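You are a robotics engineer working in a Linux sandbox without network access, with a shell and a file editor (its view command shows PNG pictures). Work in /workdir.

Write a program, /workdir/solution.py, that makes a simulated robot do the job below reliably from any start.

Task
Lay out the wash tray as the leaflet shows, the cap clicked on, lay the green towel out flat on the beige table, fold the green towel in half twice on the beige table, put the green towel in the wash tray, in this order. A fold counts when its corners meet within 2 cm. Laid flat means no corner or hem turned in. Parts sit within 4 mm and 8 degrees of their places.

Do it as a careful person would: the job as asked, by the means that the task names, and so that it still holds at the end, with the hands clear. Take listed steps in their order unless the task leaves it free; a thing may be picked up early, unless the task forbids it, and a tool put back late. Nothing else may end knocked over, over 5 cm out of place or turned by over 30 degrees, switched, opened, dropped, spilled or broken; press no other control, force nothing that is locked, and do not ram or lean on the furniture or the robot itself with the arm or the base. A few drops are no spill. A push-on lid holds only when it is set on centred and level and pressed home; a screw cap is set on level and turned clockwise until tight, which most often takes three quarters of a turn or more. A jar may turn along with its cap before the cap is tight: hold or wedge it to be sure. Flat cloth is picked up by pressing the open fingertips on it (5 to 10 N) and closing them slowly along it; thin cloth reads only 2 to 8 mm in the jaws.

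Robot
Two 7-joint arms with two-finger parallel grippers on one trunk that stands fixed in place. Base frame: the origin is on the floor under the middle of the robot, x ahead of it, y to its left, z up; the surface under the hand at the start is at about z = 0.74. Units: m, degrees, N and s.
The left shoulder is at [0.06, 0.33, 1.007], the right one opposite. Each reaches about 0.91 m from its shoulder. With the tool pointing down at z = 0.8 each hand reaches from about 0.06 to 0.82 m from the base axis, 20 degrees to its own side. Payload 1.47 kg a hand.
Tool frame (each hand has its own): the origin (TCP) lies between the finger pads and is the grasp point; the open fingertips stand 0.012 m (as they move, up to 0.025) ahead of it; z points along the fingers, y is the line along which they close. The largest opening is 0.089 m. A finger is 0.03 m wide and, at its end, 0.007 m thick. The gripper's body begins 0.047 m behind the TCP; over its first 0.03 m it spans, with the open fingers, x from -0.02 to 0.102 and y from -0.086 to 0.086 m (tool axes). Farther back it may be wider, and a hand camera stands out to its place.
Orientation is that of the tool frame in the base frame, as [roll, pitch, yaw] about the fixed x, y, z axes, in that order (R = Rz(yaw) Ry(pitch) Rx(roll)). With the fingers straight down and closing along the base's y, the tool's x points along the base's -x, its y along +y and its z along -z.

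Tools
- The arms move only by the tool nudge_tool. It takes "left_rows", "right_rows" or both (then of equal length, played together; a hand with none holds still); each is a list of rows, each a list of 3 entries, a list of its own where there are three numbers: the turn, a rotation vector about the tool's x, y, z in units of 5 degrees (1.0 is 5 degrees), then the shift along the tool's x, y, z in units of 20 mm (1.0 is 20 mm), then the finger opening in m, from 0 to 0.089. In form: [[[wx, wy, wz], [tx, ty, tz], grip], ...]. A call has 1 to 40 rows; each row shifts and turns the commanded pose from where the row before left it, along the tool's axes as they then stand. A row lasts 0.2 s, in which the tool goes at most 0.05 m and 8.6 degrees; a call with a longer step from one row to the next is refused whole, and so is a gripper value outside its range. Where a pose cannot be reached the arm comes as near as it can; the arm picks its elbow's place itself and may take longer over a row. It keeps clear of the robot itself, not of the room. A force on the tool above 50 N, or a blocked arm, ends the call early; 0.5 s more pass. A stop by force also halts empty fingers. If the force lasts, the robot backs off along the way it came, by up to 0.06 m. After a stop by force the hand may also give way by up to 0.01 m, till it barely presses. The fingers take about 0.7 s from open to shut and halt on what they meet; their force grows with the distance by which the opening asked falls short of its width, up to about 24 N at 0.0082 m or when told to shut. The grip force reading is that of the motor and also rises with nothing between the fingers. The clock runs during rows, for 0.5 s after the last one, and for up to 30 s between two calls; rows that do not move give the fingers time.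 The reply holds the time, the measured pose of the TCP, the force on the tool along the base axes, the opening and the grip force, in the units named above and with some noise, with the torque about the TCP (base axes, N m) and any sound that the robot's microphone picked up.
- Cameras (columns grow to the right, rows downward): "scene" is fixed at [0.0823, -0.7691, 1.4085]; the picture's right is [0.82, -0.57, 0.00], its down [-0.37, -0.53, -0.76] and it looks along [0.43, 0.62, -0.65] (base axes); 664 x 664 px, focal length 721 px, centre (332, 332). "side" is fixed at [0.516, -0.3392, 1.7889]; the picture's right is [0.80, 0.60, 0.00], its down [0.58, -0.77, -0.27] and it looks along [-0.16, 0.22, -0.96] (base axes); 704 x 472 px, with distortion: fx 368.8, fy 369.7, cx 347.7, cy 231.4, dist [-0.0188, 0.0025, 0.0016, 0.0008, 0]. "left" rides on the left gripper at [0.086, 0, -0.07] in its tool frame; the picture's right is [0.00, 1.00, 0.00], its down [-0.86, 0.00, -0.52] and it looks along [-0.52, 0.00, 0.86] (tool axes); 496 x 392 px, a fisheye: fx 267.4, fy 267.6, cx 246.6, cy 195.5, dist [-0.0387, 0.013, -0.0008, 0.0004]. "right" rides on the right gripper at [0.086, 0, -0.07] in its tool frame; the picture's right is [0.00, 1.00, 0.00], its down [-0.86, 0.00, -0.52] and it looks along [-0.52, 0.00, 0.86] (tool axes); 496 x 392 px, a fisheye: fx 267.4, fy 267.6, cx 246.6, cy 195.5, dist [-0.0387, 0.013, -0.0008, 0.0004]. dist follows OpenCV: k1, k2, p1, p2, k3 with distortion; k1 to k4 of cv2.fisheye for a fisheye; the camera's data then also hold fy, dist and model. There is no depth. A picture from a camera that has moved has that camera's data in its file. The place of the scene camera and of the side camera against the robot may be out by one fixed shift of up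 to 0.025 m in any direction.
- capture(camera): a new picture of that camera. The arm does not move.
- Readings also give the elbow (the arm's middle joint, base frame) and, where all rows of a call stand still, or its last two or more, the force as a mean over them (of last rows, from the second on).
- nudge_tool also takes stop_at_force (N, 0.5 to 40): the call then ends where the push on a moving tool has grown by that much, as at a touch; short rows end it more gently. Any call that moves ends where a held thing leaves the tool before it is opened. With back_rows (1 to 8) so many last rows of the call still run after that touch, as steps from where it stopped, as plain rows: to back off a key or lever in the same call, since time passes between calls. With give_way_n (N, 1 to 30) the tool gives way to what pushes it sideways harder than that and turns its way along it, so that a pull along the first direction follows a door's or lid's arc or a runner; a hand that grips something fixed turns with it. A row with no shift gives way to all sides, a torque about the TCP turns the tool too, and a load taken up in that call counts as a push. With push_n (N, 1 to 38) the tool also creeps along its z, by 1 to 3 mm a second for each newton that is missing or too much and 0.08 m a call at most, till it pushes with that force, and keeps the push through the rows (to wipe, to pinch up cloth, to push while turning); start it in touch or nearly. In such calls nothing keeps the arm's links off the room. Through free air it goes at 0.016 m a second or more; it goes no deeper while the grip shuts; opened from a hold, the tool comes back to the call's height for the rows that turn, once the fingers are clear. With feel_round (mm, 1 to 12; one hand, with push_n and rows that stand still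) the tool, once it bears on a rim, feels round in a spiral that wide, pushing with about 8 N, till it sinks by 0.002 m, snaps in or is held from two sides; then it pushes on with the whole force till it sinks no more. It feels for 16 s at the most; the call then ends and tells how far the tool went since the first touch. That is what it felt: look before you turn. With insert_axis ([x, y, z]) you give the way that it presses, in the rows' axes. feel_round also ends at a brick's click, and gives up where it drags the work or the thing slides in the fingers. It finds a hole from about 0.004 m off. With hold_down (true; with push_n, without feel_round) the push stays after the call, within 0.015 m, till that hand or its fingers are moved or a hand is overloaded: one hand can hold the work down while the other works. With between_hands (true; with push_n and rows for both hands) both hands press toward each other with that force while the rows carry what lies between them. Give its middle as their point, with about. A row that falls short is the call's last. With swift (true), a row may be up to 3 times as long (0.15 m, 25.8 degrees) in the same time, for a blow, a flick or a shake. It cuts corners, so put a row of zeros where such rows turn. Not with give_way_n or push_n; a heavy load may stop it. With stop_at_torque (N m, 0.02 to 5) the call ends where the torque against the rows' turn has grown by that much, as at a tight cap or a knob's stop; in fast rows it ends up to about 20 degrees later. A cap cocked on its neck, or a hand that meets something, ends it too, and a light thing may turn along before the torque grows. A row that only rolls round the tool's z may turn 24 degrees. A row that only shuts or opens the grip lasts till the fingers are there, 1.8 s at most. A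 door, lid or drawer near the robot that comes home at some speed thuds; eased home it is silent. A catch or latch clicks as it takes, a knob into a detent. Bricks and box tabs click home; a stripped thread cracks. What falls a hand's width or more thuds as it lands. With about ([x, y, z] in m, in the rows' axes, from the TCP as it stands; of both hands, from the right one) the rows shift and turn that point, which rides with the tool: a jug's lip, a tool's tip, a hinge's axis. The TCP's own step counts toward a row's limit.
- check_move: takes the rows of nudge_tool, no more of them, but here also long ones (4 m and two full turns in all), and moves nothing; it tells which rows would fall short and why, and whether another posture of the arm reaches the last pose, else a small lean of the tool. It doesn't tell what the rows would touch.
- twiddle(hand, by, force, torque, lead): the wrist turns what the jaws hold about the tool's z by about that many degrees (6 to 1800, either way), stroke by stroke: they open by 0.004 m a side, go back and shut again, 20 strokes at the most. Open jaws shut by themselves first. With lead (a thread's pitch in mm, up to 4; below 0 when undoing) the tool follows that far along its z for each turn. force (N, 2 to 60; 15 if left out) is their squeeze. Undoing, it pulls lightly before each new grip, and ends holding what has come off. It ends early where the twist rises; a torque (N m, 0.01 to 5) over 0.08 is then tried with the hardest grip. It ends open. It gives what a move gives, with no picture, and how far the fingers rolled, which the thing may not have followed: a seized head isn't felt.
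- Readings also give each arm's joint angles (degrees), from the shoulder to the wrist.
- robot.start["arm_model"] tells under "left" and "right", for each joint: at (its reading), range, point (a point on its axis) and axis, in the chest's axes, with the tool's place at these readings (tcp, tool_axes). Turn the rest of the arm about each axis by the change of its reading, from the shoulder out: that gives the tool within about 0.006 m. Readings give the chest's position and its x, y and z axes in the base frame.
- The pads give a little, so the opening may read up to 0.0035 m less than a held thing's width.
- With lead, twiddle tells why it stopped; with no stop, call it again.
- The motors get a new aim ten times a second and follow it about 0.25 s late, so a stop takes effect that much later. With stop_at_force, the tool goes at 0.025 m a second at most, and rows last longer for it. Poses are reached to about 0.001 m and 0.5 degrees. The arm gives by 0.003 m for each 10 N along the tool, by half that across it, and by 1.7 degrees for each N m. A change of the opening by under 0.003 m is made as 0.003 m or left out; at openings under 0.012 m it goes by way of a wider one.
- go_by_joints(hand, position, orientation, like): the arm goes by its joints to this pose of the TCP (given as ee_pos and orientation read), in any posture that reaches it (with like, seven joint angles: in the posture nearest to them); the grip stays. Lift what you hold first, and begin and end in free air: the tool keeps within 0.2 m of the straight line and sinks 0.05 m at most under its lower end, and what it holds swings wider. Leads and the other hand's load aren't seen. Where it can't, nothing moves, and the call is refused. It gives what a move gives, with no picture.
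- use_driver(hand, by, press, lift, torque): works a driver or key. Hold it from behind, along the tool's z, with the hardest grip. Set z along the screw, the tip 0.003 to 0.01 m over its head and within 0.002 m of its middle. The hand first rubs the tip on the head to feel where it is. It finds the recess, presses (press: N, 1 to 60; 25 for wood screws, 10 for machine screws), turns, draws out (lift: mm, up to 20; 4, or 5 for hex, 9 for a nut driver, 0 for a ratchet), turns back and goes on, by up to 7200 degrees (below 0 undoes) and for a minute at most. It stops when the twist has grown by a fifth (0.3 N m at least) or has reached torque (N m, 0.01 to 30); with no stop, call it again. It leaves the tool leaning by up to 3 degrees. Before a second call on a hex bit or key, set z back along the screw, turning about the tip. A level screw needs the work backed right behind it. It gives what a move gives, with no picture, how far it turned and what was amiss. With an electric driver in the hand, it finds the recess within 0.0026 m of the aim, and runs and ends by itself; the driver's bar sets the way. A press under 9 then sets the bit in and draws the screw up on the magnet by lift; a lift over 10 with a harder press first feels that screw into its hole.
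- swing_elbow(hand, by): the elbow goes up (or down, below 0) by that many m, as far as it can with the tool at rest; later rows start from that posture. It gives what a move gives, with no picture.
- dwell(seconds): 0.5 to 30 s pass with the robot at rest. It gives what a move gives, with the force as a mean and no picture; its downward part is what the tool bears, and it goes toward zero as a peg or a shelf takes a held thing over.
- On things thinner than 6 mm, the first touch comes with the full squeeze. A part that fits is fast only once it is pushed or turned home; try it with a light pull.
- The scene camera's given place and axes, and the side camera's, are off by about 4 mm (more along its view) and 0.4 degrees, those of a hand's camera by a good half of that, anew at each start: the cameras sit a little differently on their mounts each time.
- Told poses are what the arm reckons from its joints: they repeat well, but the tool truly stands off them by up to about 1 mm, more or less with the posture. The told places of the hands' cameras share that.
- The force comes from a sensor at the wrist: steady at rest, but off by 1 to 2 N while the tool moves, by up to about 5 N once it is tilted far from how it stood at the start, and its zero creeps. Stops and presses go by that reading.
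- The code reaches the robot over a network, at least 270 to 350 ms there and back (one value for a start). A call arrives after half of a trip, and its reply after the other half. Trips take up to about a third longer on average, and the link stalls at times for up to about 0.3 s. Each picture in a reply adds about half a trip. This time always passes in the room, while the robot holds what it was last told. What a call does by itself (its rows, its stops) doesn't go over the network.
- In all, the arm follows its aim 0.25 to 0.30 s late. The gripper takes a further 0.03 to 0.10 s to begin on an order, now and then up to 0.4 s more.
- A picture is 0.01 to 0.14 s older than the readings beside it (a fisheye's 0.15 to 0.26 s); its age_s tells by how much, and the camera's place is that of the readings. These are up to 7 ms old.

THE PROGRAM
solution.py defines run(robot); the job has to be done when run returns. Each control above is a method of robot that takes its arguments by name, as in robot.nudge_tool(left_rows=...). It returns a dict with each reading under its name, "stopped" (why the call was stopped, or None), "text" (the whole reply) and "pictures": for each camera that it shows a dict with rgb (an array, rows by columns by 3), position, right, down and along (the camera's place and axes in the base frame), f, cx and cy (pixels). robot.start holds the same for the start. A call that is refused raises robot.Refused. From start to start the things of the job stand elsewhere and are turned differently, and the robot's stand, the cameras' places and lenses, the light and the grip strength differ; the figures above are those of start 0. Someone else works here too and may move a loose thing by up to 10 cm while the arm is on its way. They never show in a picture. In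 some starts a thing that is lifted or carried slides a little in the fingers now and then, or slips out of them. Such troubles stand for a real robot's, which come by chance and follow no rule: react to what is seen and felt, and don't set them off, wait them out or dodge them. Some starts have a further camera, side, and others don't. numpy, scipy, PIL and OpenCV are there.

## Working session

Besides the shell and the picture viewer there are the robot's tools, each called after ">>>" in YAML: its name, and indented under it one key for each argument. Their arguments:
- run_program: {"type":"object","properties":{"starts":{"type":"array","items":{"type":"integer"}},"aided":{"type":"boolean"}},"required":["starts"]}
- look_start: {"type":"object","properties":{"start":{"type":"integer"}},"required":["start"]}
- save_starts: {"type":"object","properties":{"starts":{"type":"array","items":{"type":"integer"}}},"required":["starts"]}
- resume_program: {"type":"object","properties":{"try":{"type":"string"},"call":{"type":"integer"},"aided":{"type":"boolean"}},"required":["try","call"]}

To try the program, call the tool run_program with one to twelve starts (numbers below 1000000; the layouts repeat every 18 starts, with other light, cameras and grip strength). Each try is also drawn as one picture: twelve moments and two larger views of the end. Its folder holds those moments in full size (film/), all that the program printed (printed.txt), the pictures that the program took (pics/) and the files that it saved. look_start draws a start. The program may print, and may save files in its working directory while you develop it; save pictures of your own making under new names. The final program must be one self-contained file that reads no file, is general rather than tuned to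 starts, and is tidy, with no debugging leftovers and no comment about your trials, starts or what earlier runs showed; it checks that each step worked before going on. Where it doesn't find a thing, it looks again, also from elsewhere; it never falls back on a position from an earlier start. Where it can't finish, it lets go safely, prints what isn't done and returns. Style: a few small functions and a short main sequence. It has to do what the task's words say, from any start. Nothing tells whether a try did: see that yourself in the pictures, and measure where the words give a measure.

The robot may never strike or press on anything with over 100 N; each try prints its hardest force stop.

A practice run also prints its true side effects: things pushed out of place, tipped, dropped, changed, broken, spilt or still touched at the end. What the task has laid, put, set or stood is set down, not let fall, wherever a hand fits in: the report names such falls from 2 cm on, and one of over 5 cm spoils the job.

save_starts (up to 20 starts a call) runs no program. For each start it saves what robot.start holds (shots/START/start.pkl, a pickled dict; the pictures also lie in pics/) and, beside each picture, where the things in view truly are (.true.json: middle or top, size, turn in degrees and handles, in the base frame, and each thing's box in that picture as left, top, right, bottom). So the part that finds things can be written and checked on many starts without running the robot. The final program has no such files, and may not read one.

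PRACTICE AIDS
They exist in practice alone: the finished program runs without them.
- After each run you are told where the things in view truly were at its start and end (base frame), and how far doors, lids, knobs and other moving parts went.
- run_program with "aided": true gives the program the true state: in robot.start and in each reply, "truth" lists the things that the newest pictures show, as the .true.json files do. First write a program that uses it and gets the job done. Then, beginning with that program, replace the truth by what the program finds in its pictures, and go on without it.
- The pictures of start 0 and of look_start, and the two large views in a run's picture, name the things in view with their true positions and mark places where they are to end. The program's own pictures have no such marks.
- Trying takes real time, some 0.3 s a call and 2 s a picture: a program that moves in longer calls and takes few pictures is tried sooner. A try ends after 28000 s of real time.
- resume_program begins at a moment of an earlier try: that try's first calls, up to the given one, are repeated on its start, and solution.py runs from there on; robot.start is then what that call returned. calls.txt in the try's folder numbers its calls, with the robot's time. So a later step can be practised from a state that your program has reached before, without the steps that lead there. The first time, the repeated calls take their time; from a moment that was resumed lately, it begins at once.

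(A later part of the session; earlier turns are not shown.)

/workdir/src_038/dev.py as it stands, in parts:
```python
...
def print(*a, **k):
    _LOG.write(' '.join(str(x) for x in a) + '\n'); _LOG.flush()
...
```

View /workdir/v/a.png

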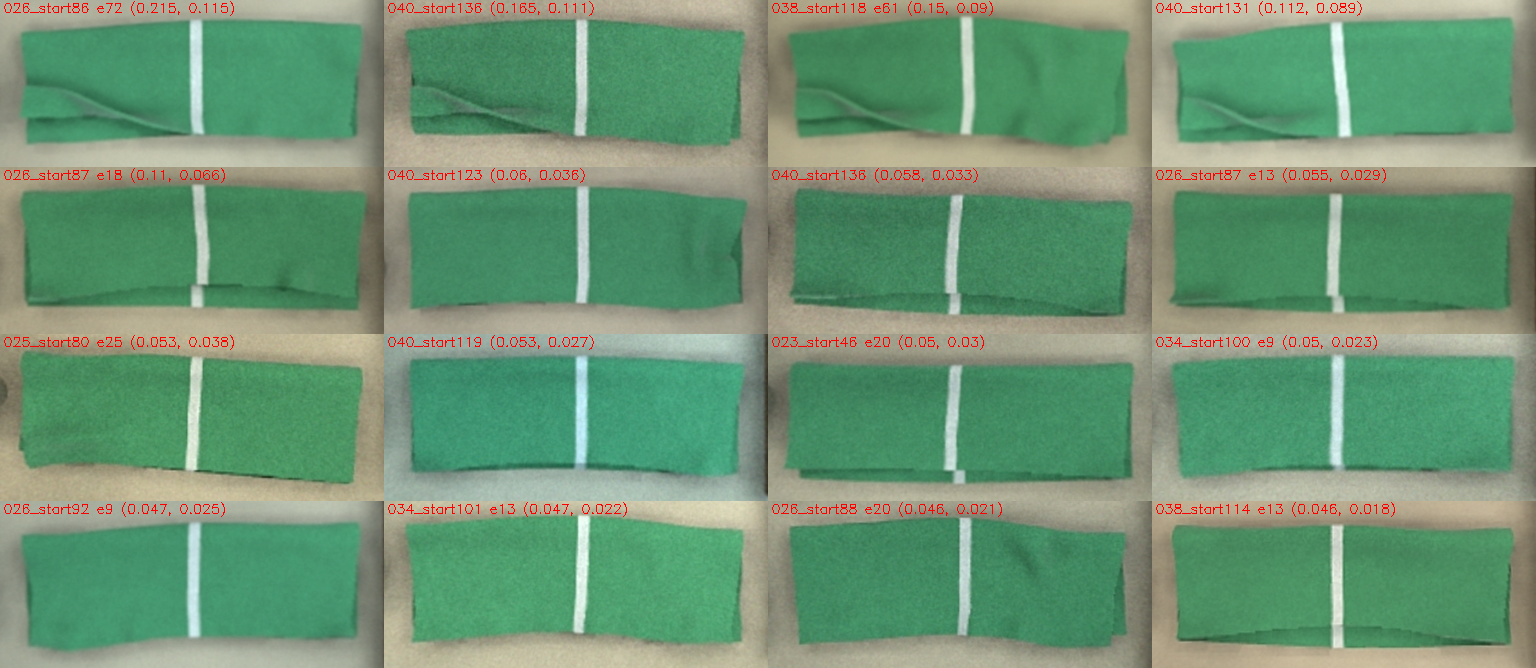

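```bash
cd /workdir; for r in 026_start86 038_start118 038_start114 038_start110; do echo == $r; grep -n -A34 "^fold {'right'" runs/$r/log.txt | cut -c1-230 | head -44; done
```

```text
== 026_start86
550:fold {'right': (0, np.float64(-91.07475900869134)), 'left': (30.0, np.float64(88.92524099130866))}
551-  #318 701.8 (4.5) go_by  r [0.5559, -0.1851, 1.0101] F[0.0, 0.7, 0.2] g88.7/0 q[16, 10, 0, 96, 1, 76, -73] 
552-  #319 703.8 (2.3) nudge  r [0.5557, -0.1864, 0.7997] F[0.0, 0.8, 0.1] g50.8/0 q[15, 23, 0, 114, 0, 44, -73] 
553-  #320 706.4 (6.7) nudge {'stop_at_force': 5} r [0.5566, -0.1856, 0.7651] F[-0.1, 0.8, 2.5] g51.3/0 q[15, 28, 0, 114, 0, 40, -73] STOP
554-     TRUE towel [[0.295, 0.182, 0.746], [0.557, 0.187, 0.744], [0.572, -0.208, 0.743], [0.299, -0.203, 0.752]] 0.752 0.97 
555-  #321 708.7 (9.3) nudge {'push_n': 7} r [0.54, -0.1848, 0.7683] F[1.8, 0.6, 7.0] g10.4/4 q[15, 25, 1, 118, 0, 38, -72] 
556-     TRUE towel [[0.294, 0.182, 0.746], [0.563, 0.182, 0.744], [0.542, -0.204, 0.744], [0.304, -0.207, 0.751]] 0.755 0.95 
557-  #322 710.5 (6.5) nudge  r [0.535, -0.1847, 0.7686] F[1.1, 1.0, 3.9] g4.1/28 q[15, 24, 1, 119, 0, 38, -72] 
558-     TRUE towel [[0.294, 0.182, 0.745], [0.565, 0.18, 0.744], [0.534, -0.204, 0.744], [0.303, -0.207, 0.751]] 0.757 0.94 
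559-pinch right 0.051 0.0041 27.9 0.02859999999999996
560-  #323 713.5 (10.3) go_by  l [0.5404, 0.1504, 1.0098] F[0.5, -0.3, -0.7] g46.4/0 q[18, 9, 1, 97, 0, 75, -71] 
561-     TRUE towel [[0.294, 0.182, 0.745], [0.565, 0.179, 0.744], [0.534, -0.204, 0.744], [0.303, -0.207, 0.751]] 0.757 0.94 
562-  #324 715.6 (6.9) nudge  l [0.5394, 0.1516, 0.8004] F[0.2, -0.5, -0.6] g49.3/0 q[17, 23, 2, 115, 0, 44, -71] 
563-  #325 718.3 (9.6) nudge {'stop_at_force': 5} l [0.5409, 0.1506, 0.7672] F[-0.1, -0.3, 1.7] g49.6/0 q[17, 27, 2, 115, 0, 39, -71] STOP
564-     TRUE towel [[0.295, 0.183, 0.745], [0.565, 0.179, 0.742], [0.534, -0.204, 0.745], [0.303, -0.207, 0.751]] 0.757 0.94 
565-  #326 720.5 (9.1) nudge {'push_n': 7} l [0.5239, 0.1497, 0.7681] F[2.4, -0.1, 6.9] g9.6/4 q[18, 24, 2, 119, 0, 37, -69] 
566-     TRUE towel [[0.297, 0.185, 0.745], [0.538, 0.178, 0.743], [0.534, -0.204, 0.745], [0.303, -0.207, 0.751]] 0.759 0.9 
567-  #327 722.2 (6.3) nudge  l [0.5191, 0.1504, 0.7678] F[0.4, -0.5, 4.5] g4.3/28 q[18, 24, 2, 120, 0, 38, -69] 
568-pinch left 0.051 0.0043 27.6 0.027800000000000047
569-   PINCHED [[-101, 575, 5], [140, 568, 3], [136, 186, 5], [-95, 183, 11]] top 20 {'l': [121, 540, 28], 'r': [137, 205, 29]}
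570-  #328 725.0 (13.6) nudge  l [0.4235, 0.153, 0.862] F[-0.1, -0.6, -0.7] g4.3/28 q[20, -3, 5, 139, 0, 43, -66] r [0.4344, -0.1815, 0.8689] F[0.3, 0.8, 0.2] g4.1/28 q[18, -4, 3, 139, 0, 45, -67] 
571-     TRUE towel [[0.296, 0.185, 0.745], [0.437, 0.182, 0.822], [0.435, -0.201, 0.845], [0.302, -0.206, 0.751]] 0.857 0.53 
572-  #329 capture left real 1721 took 3.3
573-drift left [-0.1063  0.5787] [array([ 0.0074, -0.0011])]
574-  #330 capture right real 1725 took 4.0
575-     TRUE towel [[0.296, 0.185, 0.745], [0.438, 0.182, 0.822], [0.435, -0.201, 0.845], [0.302, -0.206, 0.751]] 0.857 0.53 
576-drift right [-0.1028  0.18  ] [array([-0.0006, -0.002 ])]
577-   TOP [[-102, 575, 5], [40, 572, 82], [37, 189, 105], [-96, 184, 11]] top 117 {'l': [25, 543, 122], 'r': [36, 208, 129]}
578-  #331 728.7 (12.8) nudge  l [0.3431, 0.1532, 0.7844] F[0.5, -1.0, 0.2] g4.3/28 q[23, -3, 8, 157, 1, 26, -59] r [0.3377, -0.1778, 0.7845] F[0.2, 0.4, 0.3] g4.1/28 q[21, -6, 7, 160, 2, 25, -61] 
579-     TRUE towel [[0.292, 0.184, 0.745], [0.364, 0.181, 0.754], [0.338, -0.197, 0.76], [0.302, -0.206, 0.751]] 0.773 0.49 
580-   ARC [[-106, 574, 5], [-34, 571, 14], [-60, 193, 20], [-96, 184, 11]] top 33 {'l': [-55, 543, 44], 'r': [-60, 212, 44]}
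581-  #332 730.2 (6.0) nudge  l [0.3135, 0.1541, 0.7864] F[0.2, -0.7, -0.3] g59.7/0 q[25, -8, 10, 161, 3, 26, -58] r [0.3085, -0.1779, 0.7861] F[0.3, 0.7, 0.3] g59.7/0 q[23, -11, 8, 165, 4, 26, -60] 
582-     TRUE towel [[0.293, 0.184, 0.745], [0.363, 0.178, 0.767], [0.301, -0.201, 0.754], [0.301, -0.207, 0.748]] 0.779 0.5 
583-   WIPE [[-105, 574, 5], [-35, 568, 27], [-97, 189, 14], [-97, 183, 8]] top 39 {'l': [-85, 544, 46], 'r': [-90, 212, 46]}
584-  #333 731.4 (4.0) nudge  l [0.3, 0.1541, 0.7924] F[0.2, -0.8, -0.5] g59.7/0 q[26, -12, 11, 163, 4, 27, -58] r [0.2952, -0.1778, 0.7922] F[0.0, 0.4, 0.4] g59.7/0 q[24, -15, 9, 167, 5, 28, -59] 
== 038_start118
506:fold {'right': (0, np.float64(-90.58259050193475)), 'left': (12.5, np.float64(89.41740949806525))}
507-  #310 721.5 (3.5) go_by  r [0.578, -0.2273, 1.0103] F[-0.2, -0.5, 0.3] g88.4/0 q[11, 12, 0, 93, 0, 76, -78] 
508-  #311 723.6 (2.0) nudge  r [0.5754, -0.2277, 0.8001] F[0.0, -0.6, 0.1] g51.2/0 q[10, 25, 0, 111, 0, 46, -78] 
509-  #312 726.4 (4.4) nudge {'stop_at_force': 5} r [0.578, -0.2269, 0.7644] F[-0.2, -0.6, 2.7] g51.2/0 q[10, 30, 1, 111, 0, 41, -78] STOP
510-     TRUE towel [[0.319, 0.135, 0.743], [0.592, 0.148, 0.746], [0.594, -0.248, 0.749], [0.325, -0.251, 0.744]] 0.749 0.97 
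511-  #313 728.7 (6.5) nudge {'push_n': 7} r [0.5609, -0.2262, 0.7673] F[1.4, -0.5, 6.3] g9.6/3 q[10, 26, 1, 116, 0, 39, -78] 
512-     TRUE towel [[0.321, 0.136, 0.743], [0.599, 0.139, 0.747], [0.559, -0.235, 0.761], [0.326, -0.252, 0.743]] 0.761 0.95 
513-  #314 735.2 (22.3) nudge  r [0.5568, -0.2264, 0.7674] F[1.1, -0.5, 4.0] g6.8/10 q[10, 26, 1, 117, 0, 39, -78] 
514-     TRUE towel [[0.321, 0.136, 0.743], [0.599, 0.138, 0.747], [0.557, -0.235, 0.762], [0.327, -0.253, 0.743]] 0.762 0.95 
515-pinch weak 0.0068 10.3
516-  #315 736.8 (5.5) nudge  r [0.5573, -0.2261, 0.768] F[0.59, -0.44, 2.23] g12.4/0 q[10, 26, 1, 116, 0, 39, -78] 
517-     TRUE towel [[0.321, 0.137, 0.743], [0.599, 0.138, 0.747], [0.554, -0.235, 0.762], [0.327, -0.253, 0.743]] 0.762 0.95 
518-  #316 738.0 (5.2) nudge  r [0.5568, -0.2261, 0.7683] F[0.12, -0.38, 1.78] g5.6/18 q[10, 26, 1, 116, 0, 39, -78] 
519-     TRUE towel [[0.322, 0.137, 0.743], [0.6, 0.138, 0.747], [0.557, -0.236, 0.763], [0.327, -0.253, 0.743]] 0.763 0.95 
520-pinch right 0.051 0.0056 18.3 0.028299999999999992
521-  #317 741.2 (12.3) go_by  l [0.5716, 0.1189, 1.0097] F[-1.2, 0.4, -0.2] g46.4/0 q[23, 19, 0, 83, -3, 81, -65] 
522-     TRUE towel [[0.322, 0.137, 0.743], [0.6, 0.138, 0.747], [0.557, -0.236, 0.763], [0.328, -0.253, 0.743]] 0.763 0.95 
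523-  #318 743.1 (8.0) nudge  l [0.5711, 0.1178, 0.8005] F[-1.7, 0.4, 0.8] g49.2/0 q[22, 31, 1, 102, -5, 51, -63] 
524-  #319 745.7 (10.8) nudge {'stop_at_force': 5} l [0.5718, 0.1183, 0.7687] F[-1.7, 0.8, 2.4] g49.2/0 q[23, 34, 0, 102, -4, 47, -63] STOP
525-     TRUE towel [[0.325, 0.138, 0.743], [0.599, 0.138, 0.743], [0.557, -0.236, 0.763], [0.328, -0.253, 0.743]] 0.763 0.95 
526-  #320 748.0 (11.3) nudge {'push_n': 7} l [0.5546, 0.1187, 0.7693] F[0.3, 0.2, 6.1] g9.2/3 q[24, 31, 0, 107, -4, 45, -62] 
527-     TRUE towel [[0.327, 0.139, 0.743], [0.57, 0.138, 0.743], [0.557, -0.236, 0.763], [0.328, -0.253, 0.743]] 0.763 0.9 
528-  #321 750.0 (24.7) nudge  l [0.5498, 0.1192, 0.7692] F[-1.1, -0.1, 3.8] g4.4/28 q[24, 31, 0, 108, -4, 45, -62] 
529-     TRUE towel [[0.327, 0.139, 0.743], [0.565, 0.138, 0.743], [0.557, -0.236, 0.763], [0.328, -0.253, 0.743]] 0.763 0.9 
530-pinch left 0.051 0.0044 28.1 0.029200000000000004
531-   PINCHED [[-118, 577, 3], [120, 576, 3], [112, 202, 23], [-117, 185, 3]] top 23 {'l': [105, 558, 29], 'r': [112, 212, 28]}
532-  #322 752.9 (22.0) nudge  l [0.4514, 0.1206, 0.8659] F[-1.1, 0.4, 0.4] g4.4/28 q[24, 3, 4, 130, 0, 46, -61] r [0.4585, -0.2231, 0.8681] F[-0.1, 0.0, 0.0] g5.6/18 q[12, -2, 2, 137, 0, 45, -74] 
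533-     TRUE towel [[0.327, 0.139, 0.743], [0.463, 0.137, 0.824], [0.459, -0.232, 0.863], [0.328, -0.253, 0.743]] 0.863 0.53 
534-  #323 capture left real 1719 took 3.9
535-     TRUE towel [[0.327, 0.139, 0.743], [0.463, 0.137, 0.825], [0.459, -0.232, 0.862], [0.328, -0.253, 0.743]] 0.862 0.53 
536-drift left [-0.1293  0.5797] [array([0.0128, 0.0003])]
537-  #324 capture right real 1725 took 5.7
538-     TRUE towel [[0.327, 0.139, 0.743], [0.463, 0.137, 0.825], [0.459, -0.233, 0.862], [0.328, -0.253, 0.743]] 0.862 0.53 
539-drift right [-0.124   0.1854] [array([ 0.0031, -0.0002])]
540-   TOP [[-118, 577, 3], [18, 575, 85], [14, 205, 122], [-117, 185, 3]] top 122 {'l': [7, 559, 126], 'r': [14, 215, 128]}
== 038_start114
817:fold {'right': (0, np.float64(-91.87566997554127)), 'left': (12.5, np.float64(88.12433002445873))}
818-  #446 1030.2 (5.2) go_by  r [0.533, -0.1387, 1.01] F[0.3, 0.4, 1.2] g88.5/0 q[22, 8, -1, 98, 1, 75, -67] 
819-  #447 1032.1 (2.3) nudge  r [0.5323, -0.1381, 0.8009] F[0.4, 0.1, 1.4] g51.3/0 q[21, 22, 0, 115, 1, 44, -67] 
820-  #448 1034.7 (5.6) nudge {'stop_at_force': 5} r [0.5327, -0.1386, 0.7657] F[0.6, 0.4, 2.9] g51.3/0 q[21, 27, 0, 116, 1, 39, -67] STOP
821-     TRUE towel [[0.549, -0.159, 0.743], [0.275, -0.159, 0.743], [0.283, 0.238, 0.745], [0.553, 0.234, 0.743]] 0.75 0.98 
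822-  #449 1036.8 (10.5) nudge {'push_n': 7} r [0.5148, -0.1375, 0.7688] F[1.5, 0.2, 6.5] g10.5/5 q[21, 24, 0, 120, 1, 38, -66] 
823-     TRUE towel [[0.516, -0.159, 0.746], [0.278, -0.16, 0.743], [0.283, 0.237, 0.745], [0.554, 0.234, 0.743]] 0.76 0.96 
824-  #450 1038.5 (9.0) nudge  r [0.5101, -0.1378, 0.769] F[0.8, 0.3, 5.0] g4.8/27 q[21, 23, 1, 121, 1, 38, -67] 
825-     TRUE towel [[0.509, -0.159, 0.746], [0.278, -0.16, 0.743], [0.283, 0.237, 0.745], [0.555, 0.234, 0.743]] 0.764 0.95 
826-pinch right 0.051 0.0048 27.4 0.029000000000000026
827-  #451 1041.2 (16.6) go_by  l [0.5354, 0.2114, 1.01] F[0.9, 0.7, 0.4] g45.6/0 q[7, 6, 9, 102, -5, 76, -73] 
828-     TRUE towel [[0.509, -0.158, 0.746], [0.278, -0.16, 0.743], [0.283, 0.237, 0.745], [0.555, 0.233, 0.743]] 0.764 0.95 
829-  #452 1043.5 (15.3) nudge  l [0.5353, 0.2122, 0.8004] F[0.7, 0.7, 0.3] g51.6/0 q[7, 20, 7, 119, -9, 44, -69] 
830-  #453 1046.0 (18.0) nudge {'stop_at_force': 5} l [0.5362, 0.212, 0.7661] F[1.0, 0.8, 2.0] g51.6/0 q[8, 25, 7, 119, -11, 40, -68] STOP
831-     TRUE towel [[0.508, -0.158, 0.747], [0.278, -0.16, 0.743], [0.283, 0.237, 0.745], [0.555, 0.233, 0.743]] 0.764 0.95 
832-  #454 1048.2 (16.1) nudge {'push_n': 7} l [0.5191, 0.2121, 0.769] F[2.5, 0.5, 6.8] g11.1/4 q[7, 22, 7, 123, -10, 38, -68] 
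833-     TRUE towel [[0.509, -0.158, 0.747], [0.277, -0.159, 0.743], [0.285, 0.238, 0.745], [0.522, 0.233, 0.745]] 0.764 0.92 
834-  #455 1054.6 (36.9) nudge  l [0.5149, 0.2124, 0.7692] F[2.0, 0.3, 4.4] g8.1/9 q[7, 21, 7, 124, -10, 38, -67] 
835-     TRUE towel [[0.509, -0.158, 0.747], [0.277, -0.159, 0.743], [0.285, 0.238, 0.745], [0.516, 0.234, 0.746]] 0.764 0.9 
836-pinch weak 0.0081 9.0
837-  #456 1056.7 (9.7) nudge  l [0.5148, 0.2124, 0.7702] F[1.11, 0.59, 0.9] g14.1/0 q[7, 21, 7, 124, -10, 39, -67] 
838-     TRUE towel [[0.509, -0.158, 0.747], [0.277, -0.159, 0.743], [0.285, 0.238, 0.745], [0.518, 0.233, 0.745]] 0.764 0.92 
839-  #457 1058.5 (8.4) nudge  l [0.5149, 0.2123, 0.7703] F[0.78, 0.5, 0.49] g4.8/28 q[7, 21, 7, 124, -10, 39, -67] 
840-     TRUE towel [[0.509, -0.158, 0.747], [0.277, -0.159, 0.743], [0.285, 0.238, 0.745], [0.515, 0.233, 0.746]] 0.764 0.92 
841-pinch left 0.051 0.0048 28.0 0.030299999999999994
842-   PINCHED [[113, 182, 7], [-119, 181, 3], [-111, 578, 5], [119, 573, 6]] top 24 {'l': [119, 552, 30], 'r': [114, 203, 30]}
843-  #458 1061.4 (11.1) nudge  l [0.4161, 0.2171, 0.8648] F[0.8, 0.4, 0.3] g4.8/28 q[5, -9, 11, 145, 2, 43, -76] r [0.4136, -0.1327, 0.8657] F[0.1, 0.3, 0.8] g4.8/28 q[25, -3, 3, 138, 0, 44, -59] 
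844-     TRUE towel [[0.414, -0.153, 0.843], [0.277, -0.159, 0.743], [0.284, 0.238, 0.745], [0.417, 0.236, 0.839]] 0.86 0.58 
845-  #459 capture left real 3174 took 2.7
846-     TRUE towel [[0.414, -0.153, 0.843], [0.277, -0.159, 0.743], [0.284, 0.238, 0.745], [0.418, 0.236, 0.839]] 0.86 0.58 
847-drift left [-0.1118  0.582 ] [array([ 0.0032, -0.0031])]
848-  #460 capture right real 3177 took 3.2
849-drift right [-0.1221  0.18  ] [array([0.0029, 0.    ])]
850-   TOP [[18, 187, 103], [-119, 181, 3], [-112, 578, 5], [22, 576, 99]] top 120 {'l': [20, 557, 125], 'r': [18, 207, 126]}
851-  #461 1064.9 (10.0) nudge  l [0.3253, 0.2157, 0.7845] F[1.1, 0.7, 0.4] g4.8/28 q[10, -12, 14, 165, 7, 26, -73] r [0.3218, -0.1277, 0.784] F[0.7, 0.2, 1.1] g4.8/28 q[29, -4, 8, 157, 1, 26, -51] 
== 038_start110
497:fold {'right': (0, np.float64(-91.41779150181027)), 'left': (7.5, np.float64(88.58220849818973))}
498-  #291 634.2 (3.3) go_by  r [0.5373, -0.1882, 1.0097] F[0.4, 0.3, -1.0] g88.7/0 q[22, 6, -7, 101, 1, 75, -73] 
499-  #292 636.2 (1.8) nudge  r [0.5375, -0.1873, 0.8003] F[0.4, 0.0, -1.0] g50.5/0 q[21, 21, -5, 119, 4, 42, -75] 
500-  #293 638.9 (4.3) nudge {'stop_at_force': 5} r [0.5384, -0.1874, 0.7651] F[-0.4, -0.4, 1.9] g50.8/1 q[20, 25, -4, 119, 4, 38, -75] STOP
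501-  #294 641.1 (8.6) nudge {'push_n': 7} r [0.5216, -0.1866, 0.7682] F[1.9, 0.7, 6.2] g8.5/12 q[21, 22, -4, 123, 4, 36, -75] 
502-     TRUE towel [[0.288, 0.18, 0.748], [0.559, 0.183, 0.743], [0.523, -0.208, 0.747], [0.287, -0.209, 0.747]] 0.761 0.95 
503-  #295 647.2 (23.8) nudge  r [0.5173, -0.1866, 0.7683] F[1.7, 0.4, 3.9] g6.0/14 q[21, 22, -4, 124, 4, 36, -74] 
504-     TRUE towel [[0.288, 0.18, 0.748], [0.561, 0.181, 0.743], [0.518, -0.207, 0.747], [0.287, -0.209, 0.747]] 0.764 0.94 
505-pinch right 0.051 0.006 13.5 0.028299999999999992
506-  #296 650.0 (11.4) go_by  l [0.5387, 0.1603, 1.0101] F[-0.3, -0.6, 0.3] g45.5/0 q[19, 8, 0, 99, 1, 75, -72] 
507-  #297 652.4 (8.4) nudge  l [0.5389, 0.1624, 0.8] F[-0.2, -0.3, 0.6] g51.5/0 q[17, 22, 1, 116, 1, 43, -73] 
508-  #298 655.1 (9.0) nudge {'stop_at_force': 5} l [0.5392, 0.1612, 0.7657] F[-1.1, -0.9, 3.6] g48.5/0 q[18, 26, 1, 116, 0, 39, -72] STOP
509-     TRUE towel [[0.289, 0.18, 0.747], [0.559, 0.179, 0.743], [0.517, -0.207, 0.748], [0.287, -0.209, 0.747]] 0.765 0.94 
510-  #299 658.0 (13.6) nudge {'push_n': 7} l [0.5205, 0.1614, 0.7676] F[-0.7, 0.0, 7.4] g8.0/6 q[18, 23, 1, 121, 0, 37, -72] 
511-     TRUE towel [[0.293, 0.183, 0.747], [0.523, 0.179, 0.746], [0.517, -0.207, 0.748], [0.287, -0.209, 0.747]] 0.765 0.89 
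512-  #300 659.3 (5.1) nudge  l [0.5169, 0.1621, 0.768] F[0.8, -0.6, 3.6] g4.7/28 q[18, 23, 1, 122, 0, 37, -71] 
513-     TRUE towel [[0.293, 0.183, 0.747], [0.518, 0.18, 0.747], [0.517, -0.207, 0.748], [0.287, -0.209, 0.747]] 0.765 0.89 
514-pinch left 0.051 0.0047 27.8 0.028000000000000025
515-   PINCHED [[-107, 570, 7], [118, 567, 7], [117, 180, 8], [-113, 178, 7]] top 25 {'l': [117, 550, 28], 'r': [118, 201, 29]}
516-  #301 662.2 (11.0) nudge  l [0.4204, 0.1635, 0.8651] F[-0.1, -0.5, 0.4] g4.7/28 q[20, -4, 4, 140, 0, 44, -67] r [0.4183, -0.1824, 0.8678] F[0.5, 0.3, -1.2] g4.7/28 q[24, -6, -2, 142, 0, 44, -66] 
517-     TRUE towel [[0.293, 0.183, 0.747], [0.422, 0.181, 0.844], [0.419, -0.203, 0.847], [0.286, -0.209, 0.747]] 0.864 0.55 
518-  #302 capture left real 1693 took 3.0
519-drift left [-0.1126  0.574 ] [array([-0.0008,  0.002 ])]
520-  #303 capture right real 1697 took 3.9
521-     TRUE towel [[0.293, 0.183, 0.747], [0.423, 0.181, 0.844], [0.419, -0.203, 0.847], [0.286, -0.209, 0.747]] 0.864 0.55 
522-drift right [-0.1197  0.1762] [array([ 0.0019, -0.0034])]
523-   TOP [[-107, 570, 7], [23, 568, 104], [19, 184, 107], [-114, 178, 7]] top 124 {'l': [21, 551, 125], 'r': [19, 205, 128]}
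524-  #304 665.7 (11.2) nudge  l [0.3255, 0.1652, 0.7842] F[-0.2, -0.3, 0.4] g4.7/28 q[23, -7, 8, 161, 2, 25, -61] r [0.3244, -0.1806, 0.7838] F[0.5, 0.4, -0.9] g4.7/28 q[27, -8, 2, 162, 0, 25, -58] 
525-     TRUE towel [[0.292, 0.182, 0.748], [0.328, 0.182, 0.763], [0.325, -0.202, 0.763], [0.286, -0.209, 0.748]] 0.781 0.5 
526-   ARC [[-108, 569, 8], [-72, 569, 23], [-75, 185, 23], [-114, 178, 8]] top 41 {'l': [-74, 553, 44], 'r': [-75, 207, 44]}
527-  #305 667.2 (6.0) nudge  l [0.2987, 0.1665, 0.7871] F[-0.4, -0.5, 0.5] g60.0/0 q[26, -12, 9, 165, 4, 26, -60] r [0.2966, -0.1804, 0.7868] F[0.2, 0.5, -1.0] g60.0/0 q[29, -14, 3, 167, 1, 26, -56] 
528-     TRUE towel [[0.291, 0.183, 0.745], [0.292, 0.183, 0.759], [0.284, -0.203, 0.755], [0.285, -0.209, 0.747]] 0.762 0.5 
529-   WIPE [[-109, 570, 5], [-108, 570, 19], [-116, 184, 15], [-115, 178, 7]] top 22 {'l': [-101, 554, 47], 'r': [-103, 207, 47]}
530-  #306 668.5 (1.5) nudge  l [0.2831, 0.1666, 0.7919] F[-0.4, -0.3, 0.6] g60.0/0 q[27, -16, 10, 167, 5, 28, -59] r [0.2817, -0.1796, 0.7923] F[0.5, 0.5, -1.0] g60.0/0 q[30, -18, 4, 169, 2, 28, -55] 
531-   WIPE [[-109, 570, 5], [-108, 570, 19], [-116, 184, 15], [-115, 178, 7]] top 22 {'l': [-116, 554, 52], 'r': [-118, 208, 52]}
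```

```bash
cd /workdir; cat > t43.py <<'E'
import re,glob,ast,numpy as np
rows=[]
for d in sorted(glob.glob('runs/0*')):
    if d[5:8]<'021': continue
    try: L=open(d+'/log.txt').read().split('\n')
    except: continue
    for i,l in enumerate(L):
        if not(l.startswith("fold {'right'") and 'None' not in l): continue
        cost=re.findall(r"'(left|right)': \(([\d.]+)",l)
        T=None; first=None; touch={}; top=None; res=None
        for j in range(i-1,0,-1):
            m=re.search(r'TRUE towel (\[\[.*?\]\])',L[j])
            if m: T=np.array(ast.literal_eval(m[1])); break
        for j in range(i+1,min(i+90,len(L))):
            x=L[j]
            m=re.search(r'TRUE towel (\[\[.*?\]\])',x)
            if m: T=np.array(ast.literal_eval(m[1]))
            m=re.search(r"stop_at_force': 5\} ([lr]) (\[.*?\]) F.* g([\d.]+)/",x)
            if m and top is None:
                n=re.search(r'TRUE towel (\[\[.*?\]\])',L[j+1]); TT=np.array(ast.literal_eval(n[1])) if n else T
                p=np.array(ast.literal_eval(m[2])); c=TT[np.argmin(np.linalg.norm(TT[:,:2]-p[:2],axis=1))]
                touch[m[1]]=(round((p[0]+float(m[3])/2000-c[0])*1000,1),round((p[2]-.74)*1000,1),round(abs(p[1]-c[1])*1000))
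            m=re.match(r"   TOP (\[\[.*?\]\]) top \d+ (\{.*\})",x)
            if m:
                P=np.array(ast.literal_eval(m[1])); H=ast.literal_eval(m[2]); top={}
                for h in H: c=P[np.argmin(np.linalg.norm(P-H[h],axis=1))]; top[h]=int(H[h][2]-c[2])
            m=re.match(r'RESULT see real \d+ (\[\[.*?\]\])',x)
            if m and top:
                P=np.array(ast.literal_eval(m[1])); idx=np.argsort(P[:,1]); res={'r':P[idx[0]]-P[idx[1]],'l':P[idx[2]]-P[idx[3]]}; break
        if top and res:
            for h in 'lr':
                if h in touch: rows.append((h,*touch[h],top[h],int(np.linalg.norm(res[h])),d[5:]))
for h in 'lr':
    print(h,'clear(mm) touchz inset hang err run')
    for r in sorted([r for r in rows if r[0]==h],key=lambda r:r[1]): print(*r[1:])
E
python3 t43.py
```

```text
l clear(mm) touchz inset hang err run
-2.6 28.7 20 41 61 038_start118
-2.2 29.6 24 44 11 034_start99
-1.0 29.6 24 44 14 038_start108
0.0 28.1 31 41 14 026_start92
0.7 27.2 28 40 72 026_start86
1.0 28.8 18 43 15 038_start116
1.1 28.4 21 42 5 034_start97
1.7 27.0 32 17 14 026_start90
1.8 27.0 34 19 5 026_start92
1.8 26.9 12 28 13 034_start101
2.5 25.8 22 26 28 038_start113
2.6 26.9 31 40 4 026_start88
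3.2 26.4 20 21 6 034_start104
3.3 25.0 16 20 10 026_start91
3.6 25.7 18 25 6 038_start109
3.6 25.7 18 25 6 038_start109
3.8 25.7 32 16 3 026_start95
4.4 25.7 18 21 1 038_start110
4.7 25.0 19 11 3 034_start102
4.7 27.0 13 24 11 034_start105
4.7 24.7 21 11 5 034_start96
4.8 26.1 14 24 17 026_start87
4.8 26.1 14 24 17 026_start87
4.9 26.2 20 15 9 034_start100
5.2 25.4 18 23 15 034_start98
5.2 25.4 18 23 15 034_start98
5.6 26.1 19 22 5 026_start94
5.7 25.4 17 19 3 034_start103
5.9 27.9 35 25 1 026_start84
6.2 25.0 18 12 10 026_start85
6.2 24.8 20 8 4 034_start106
6.7 25.2 18 22 4 038_start122
7.0 26.1 21 26 6 038_start114
7.7 25.7 20 22 8 026_start93
7.8 26.4 23 25 9 038_start112
8.3 23.2 15 7 4 038_start115
8.8 27.0 27 18 4 034_start107
8.9 24.9 19 23 11 026_start87
9.5 25.1 33 20 8 026_start89
9.6 25.2 22 1 7 038_start111
10.9 24.7 17 23 12 026_start94
r clear(mm) touchz inset hang err run
5.9 25.1 22 22 6 034_start100
6.0 25.3 22 22 9 026_start92
6.4 25.2 21 16 20 026_start88
6.7 25.2 21 20 5 034_start104
6.7 25.1 21 24 8 038_start112
7.2 24.7 22 22 12 026_start91
7.2 25.9 19 24 9 026_start94
7.2 25.1 18 21 10 034_start107
7.5 25.5 21 21 11 026_start84
7.7 25.9 23 9 21 034_start99
7.8 24.9 18 24 11 026_start89
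8.1 25.5 24 17 10 034_start103
8.2 25.4 23 22 10 038_start113
8.3 25.6 22 19 13 026_start87
8.3 24.9 24 16 6 034_start102
8.4 25.4 22 26 10 026_start95
8.5 24.6 23 6 6 026_start90
8.5 24.9 26 20 7 038_start115
8.8 25.1 22 21 6 038_start110
8.9 25.0 21 6 11 034_start105
8.9 25.5 25 17 8 034_start106
8.9 24.2 24 15 4 038_start122
9.0 25.7 19 8 13 038_start116
9.2 25.8 21 24 5 026_start94
9.3 25.2 23 5 8 026_start92
9.3 25.7 20 23 13 038_start114
9.5 25.3 18 24 15 026_start93
9.5 25.3 21 6 13 034_start101
9.6 24.4 21 6 25 038_start118
10.2 25.1 22 24 6 026_start86
10.3 25.3 21 22 13 034_start98
10.3 25.3 21 22 13 034_start98
10.4 25.0 22 7 7 038_start109
10.4 25.0 22 7 7 038_start109
10.8 25.0 21 6 14 038_start108
10.9 24.7 19 23 13 034_start96
10.9 25.4 23 3 10 034_start97
11.0 25.1 21 23 13 026_start85
11.1 25.3 29 14 9 038_start111
11.2 25.6 19 2 18 026_start87
11.2 25.6 19 2 18 026_start87
```

```bash
cd /workdir; cat > t44.py <<'E'
import sys,glob,numpy as np,cv2
ims=[];ims2=[]
for r in sorted(glob.glob(f'runs/{sys.argv[1]}_*')):
    im=cv2.imread(sorted(glob.glob(r+'/film/*.png'))[-1]); im=cv2.resize(cv2.convertScaleAbs(im,alpha=1.3),(440,440)); cv2.putText(im,r[5:],(5,15),0,.5,(0,0,255),1); ims.append(im)
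    fs=sorted(glob.glob(f'{r}/pics/*_right.png'),key=lambda f:int(f.split('/')[-1].split('_')[0]))
    a,b=cv2.imread(fs[-2])[:240],cv2.imread(fs[-1])[:260]; im=cv2.convertScaleAbs(np.vstack([a,b]),alpha=1.3); im=cv2.resize(im,None,fx=.9,fy=.9); cv2.putText(im,r[5:],(5,15),0,.5,(0,0,255),1); ims2.append(im)
for L,o in ((ims,'a'),(ims2,'b')):
    while len(L)%4: L.append(L[0]*0)
    cv2.imwrite(f'v/{o}.png',np.vstack([np.hstack(L[i:i+4]) for i in range(0,len(L),4)]))
E
python3 t44.py 040
```

```text
(no output)
```

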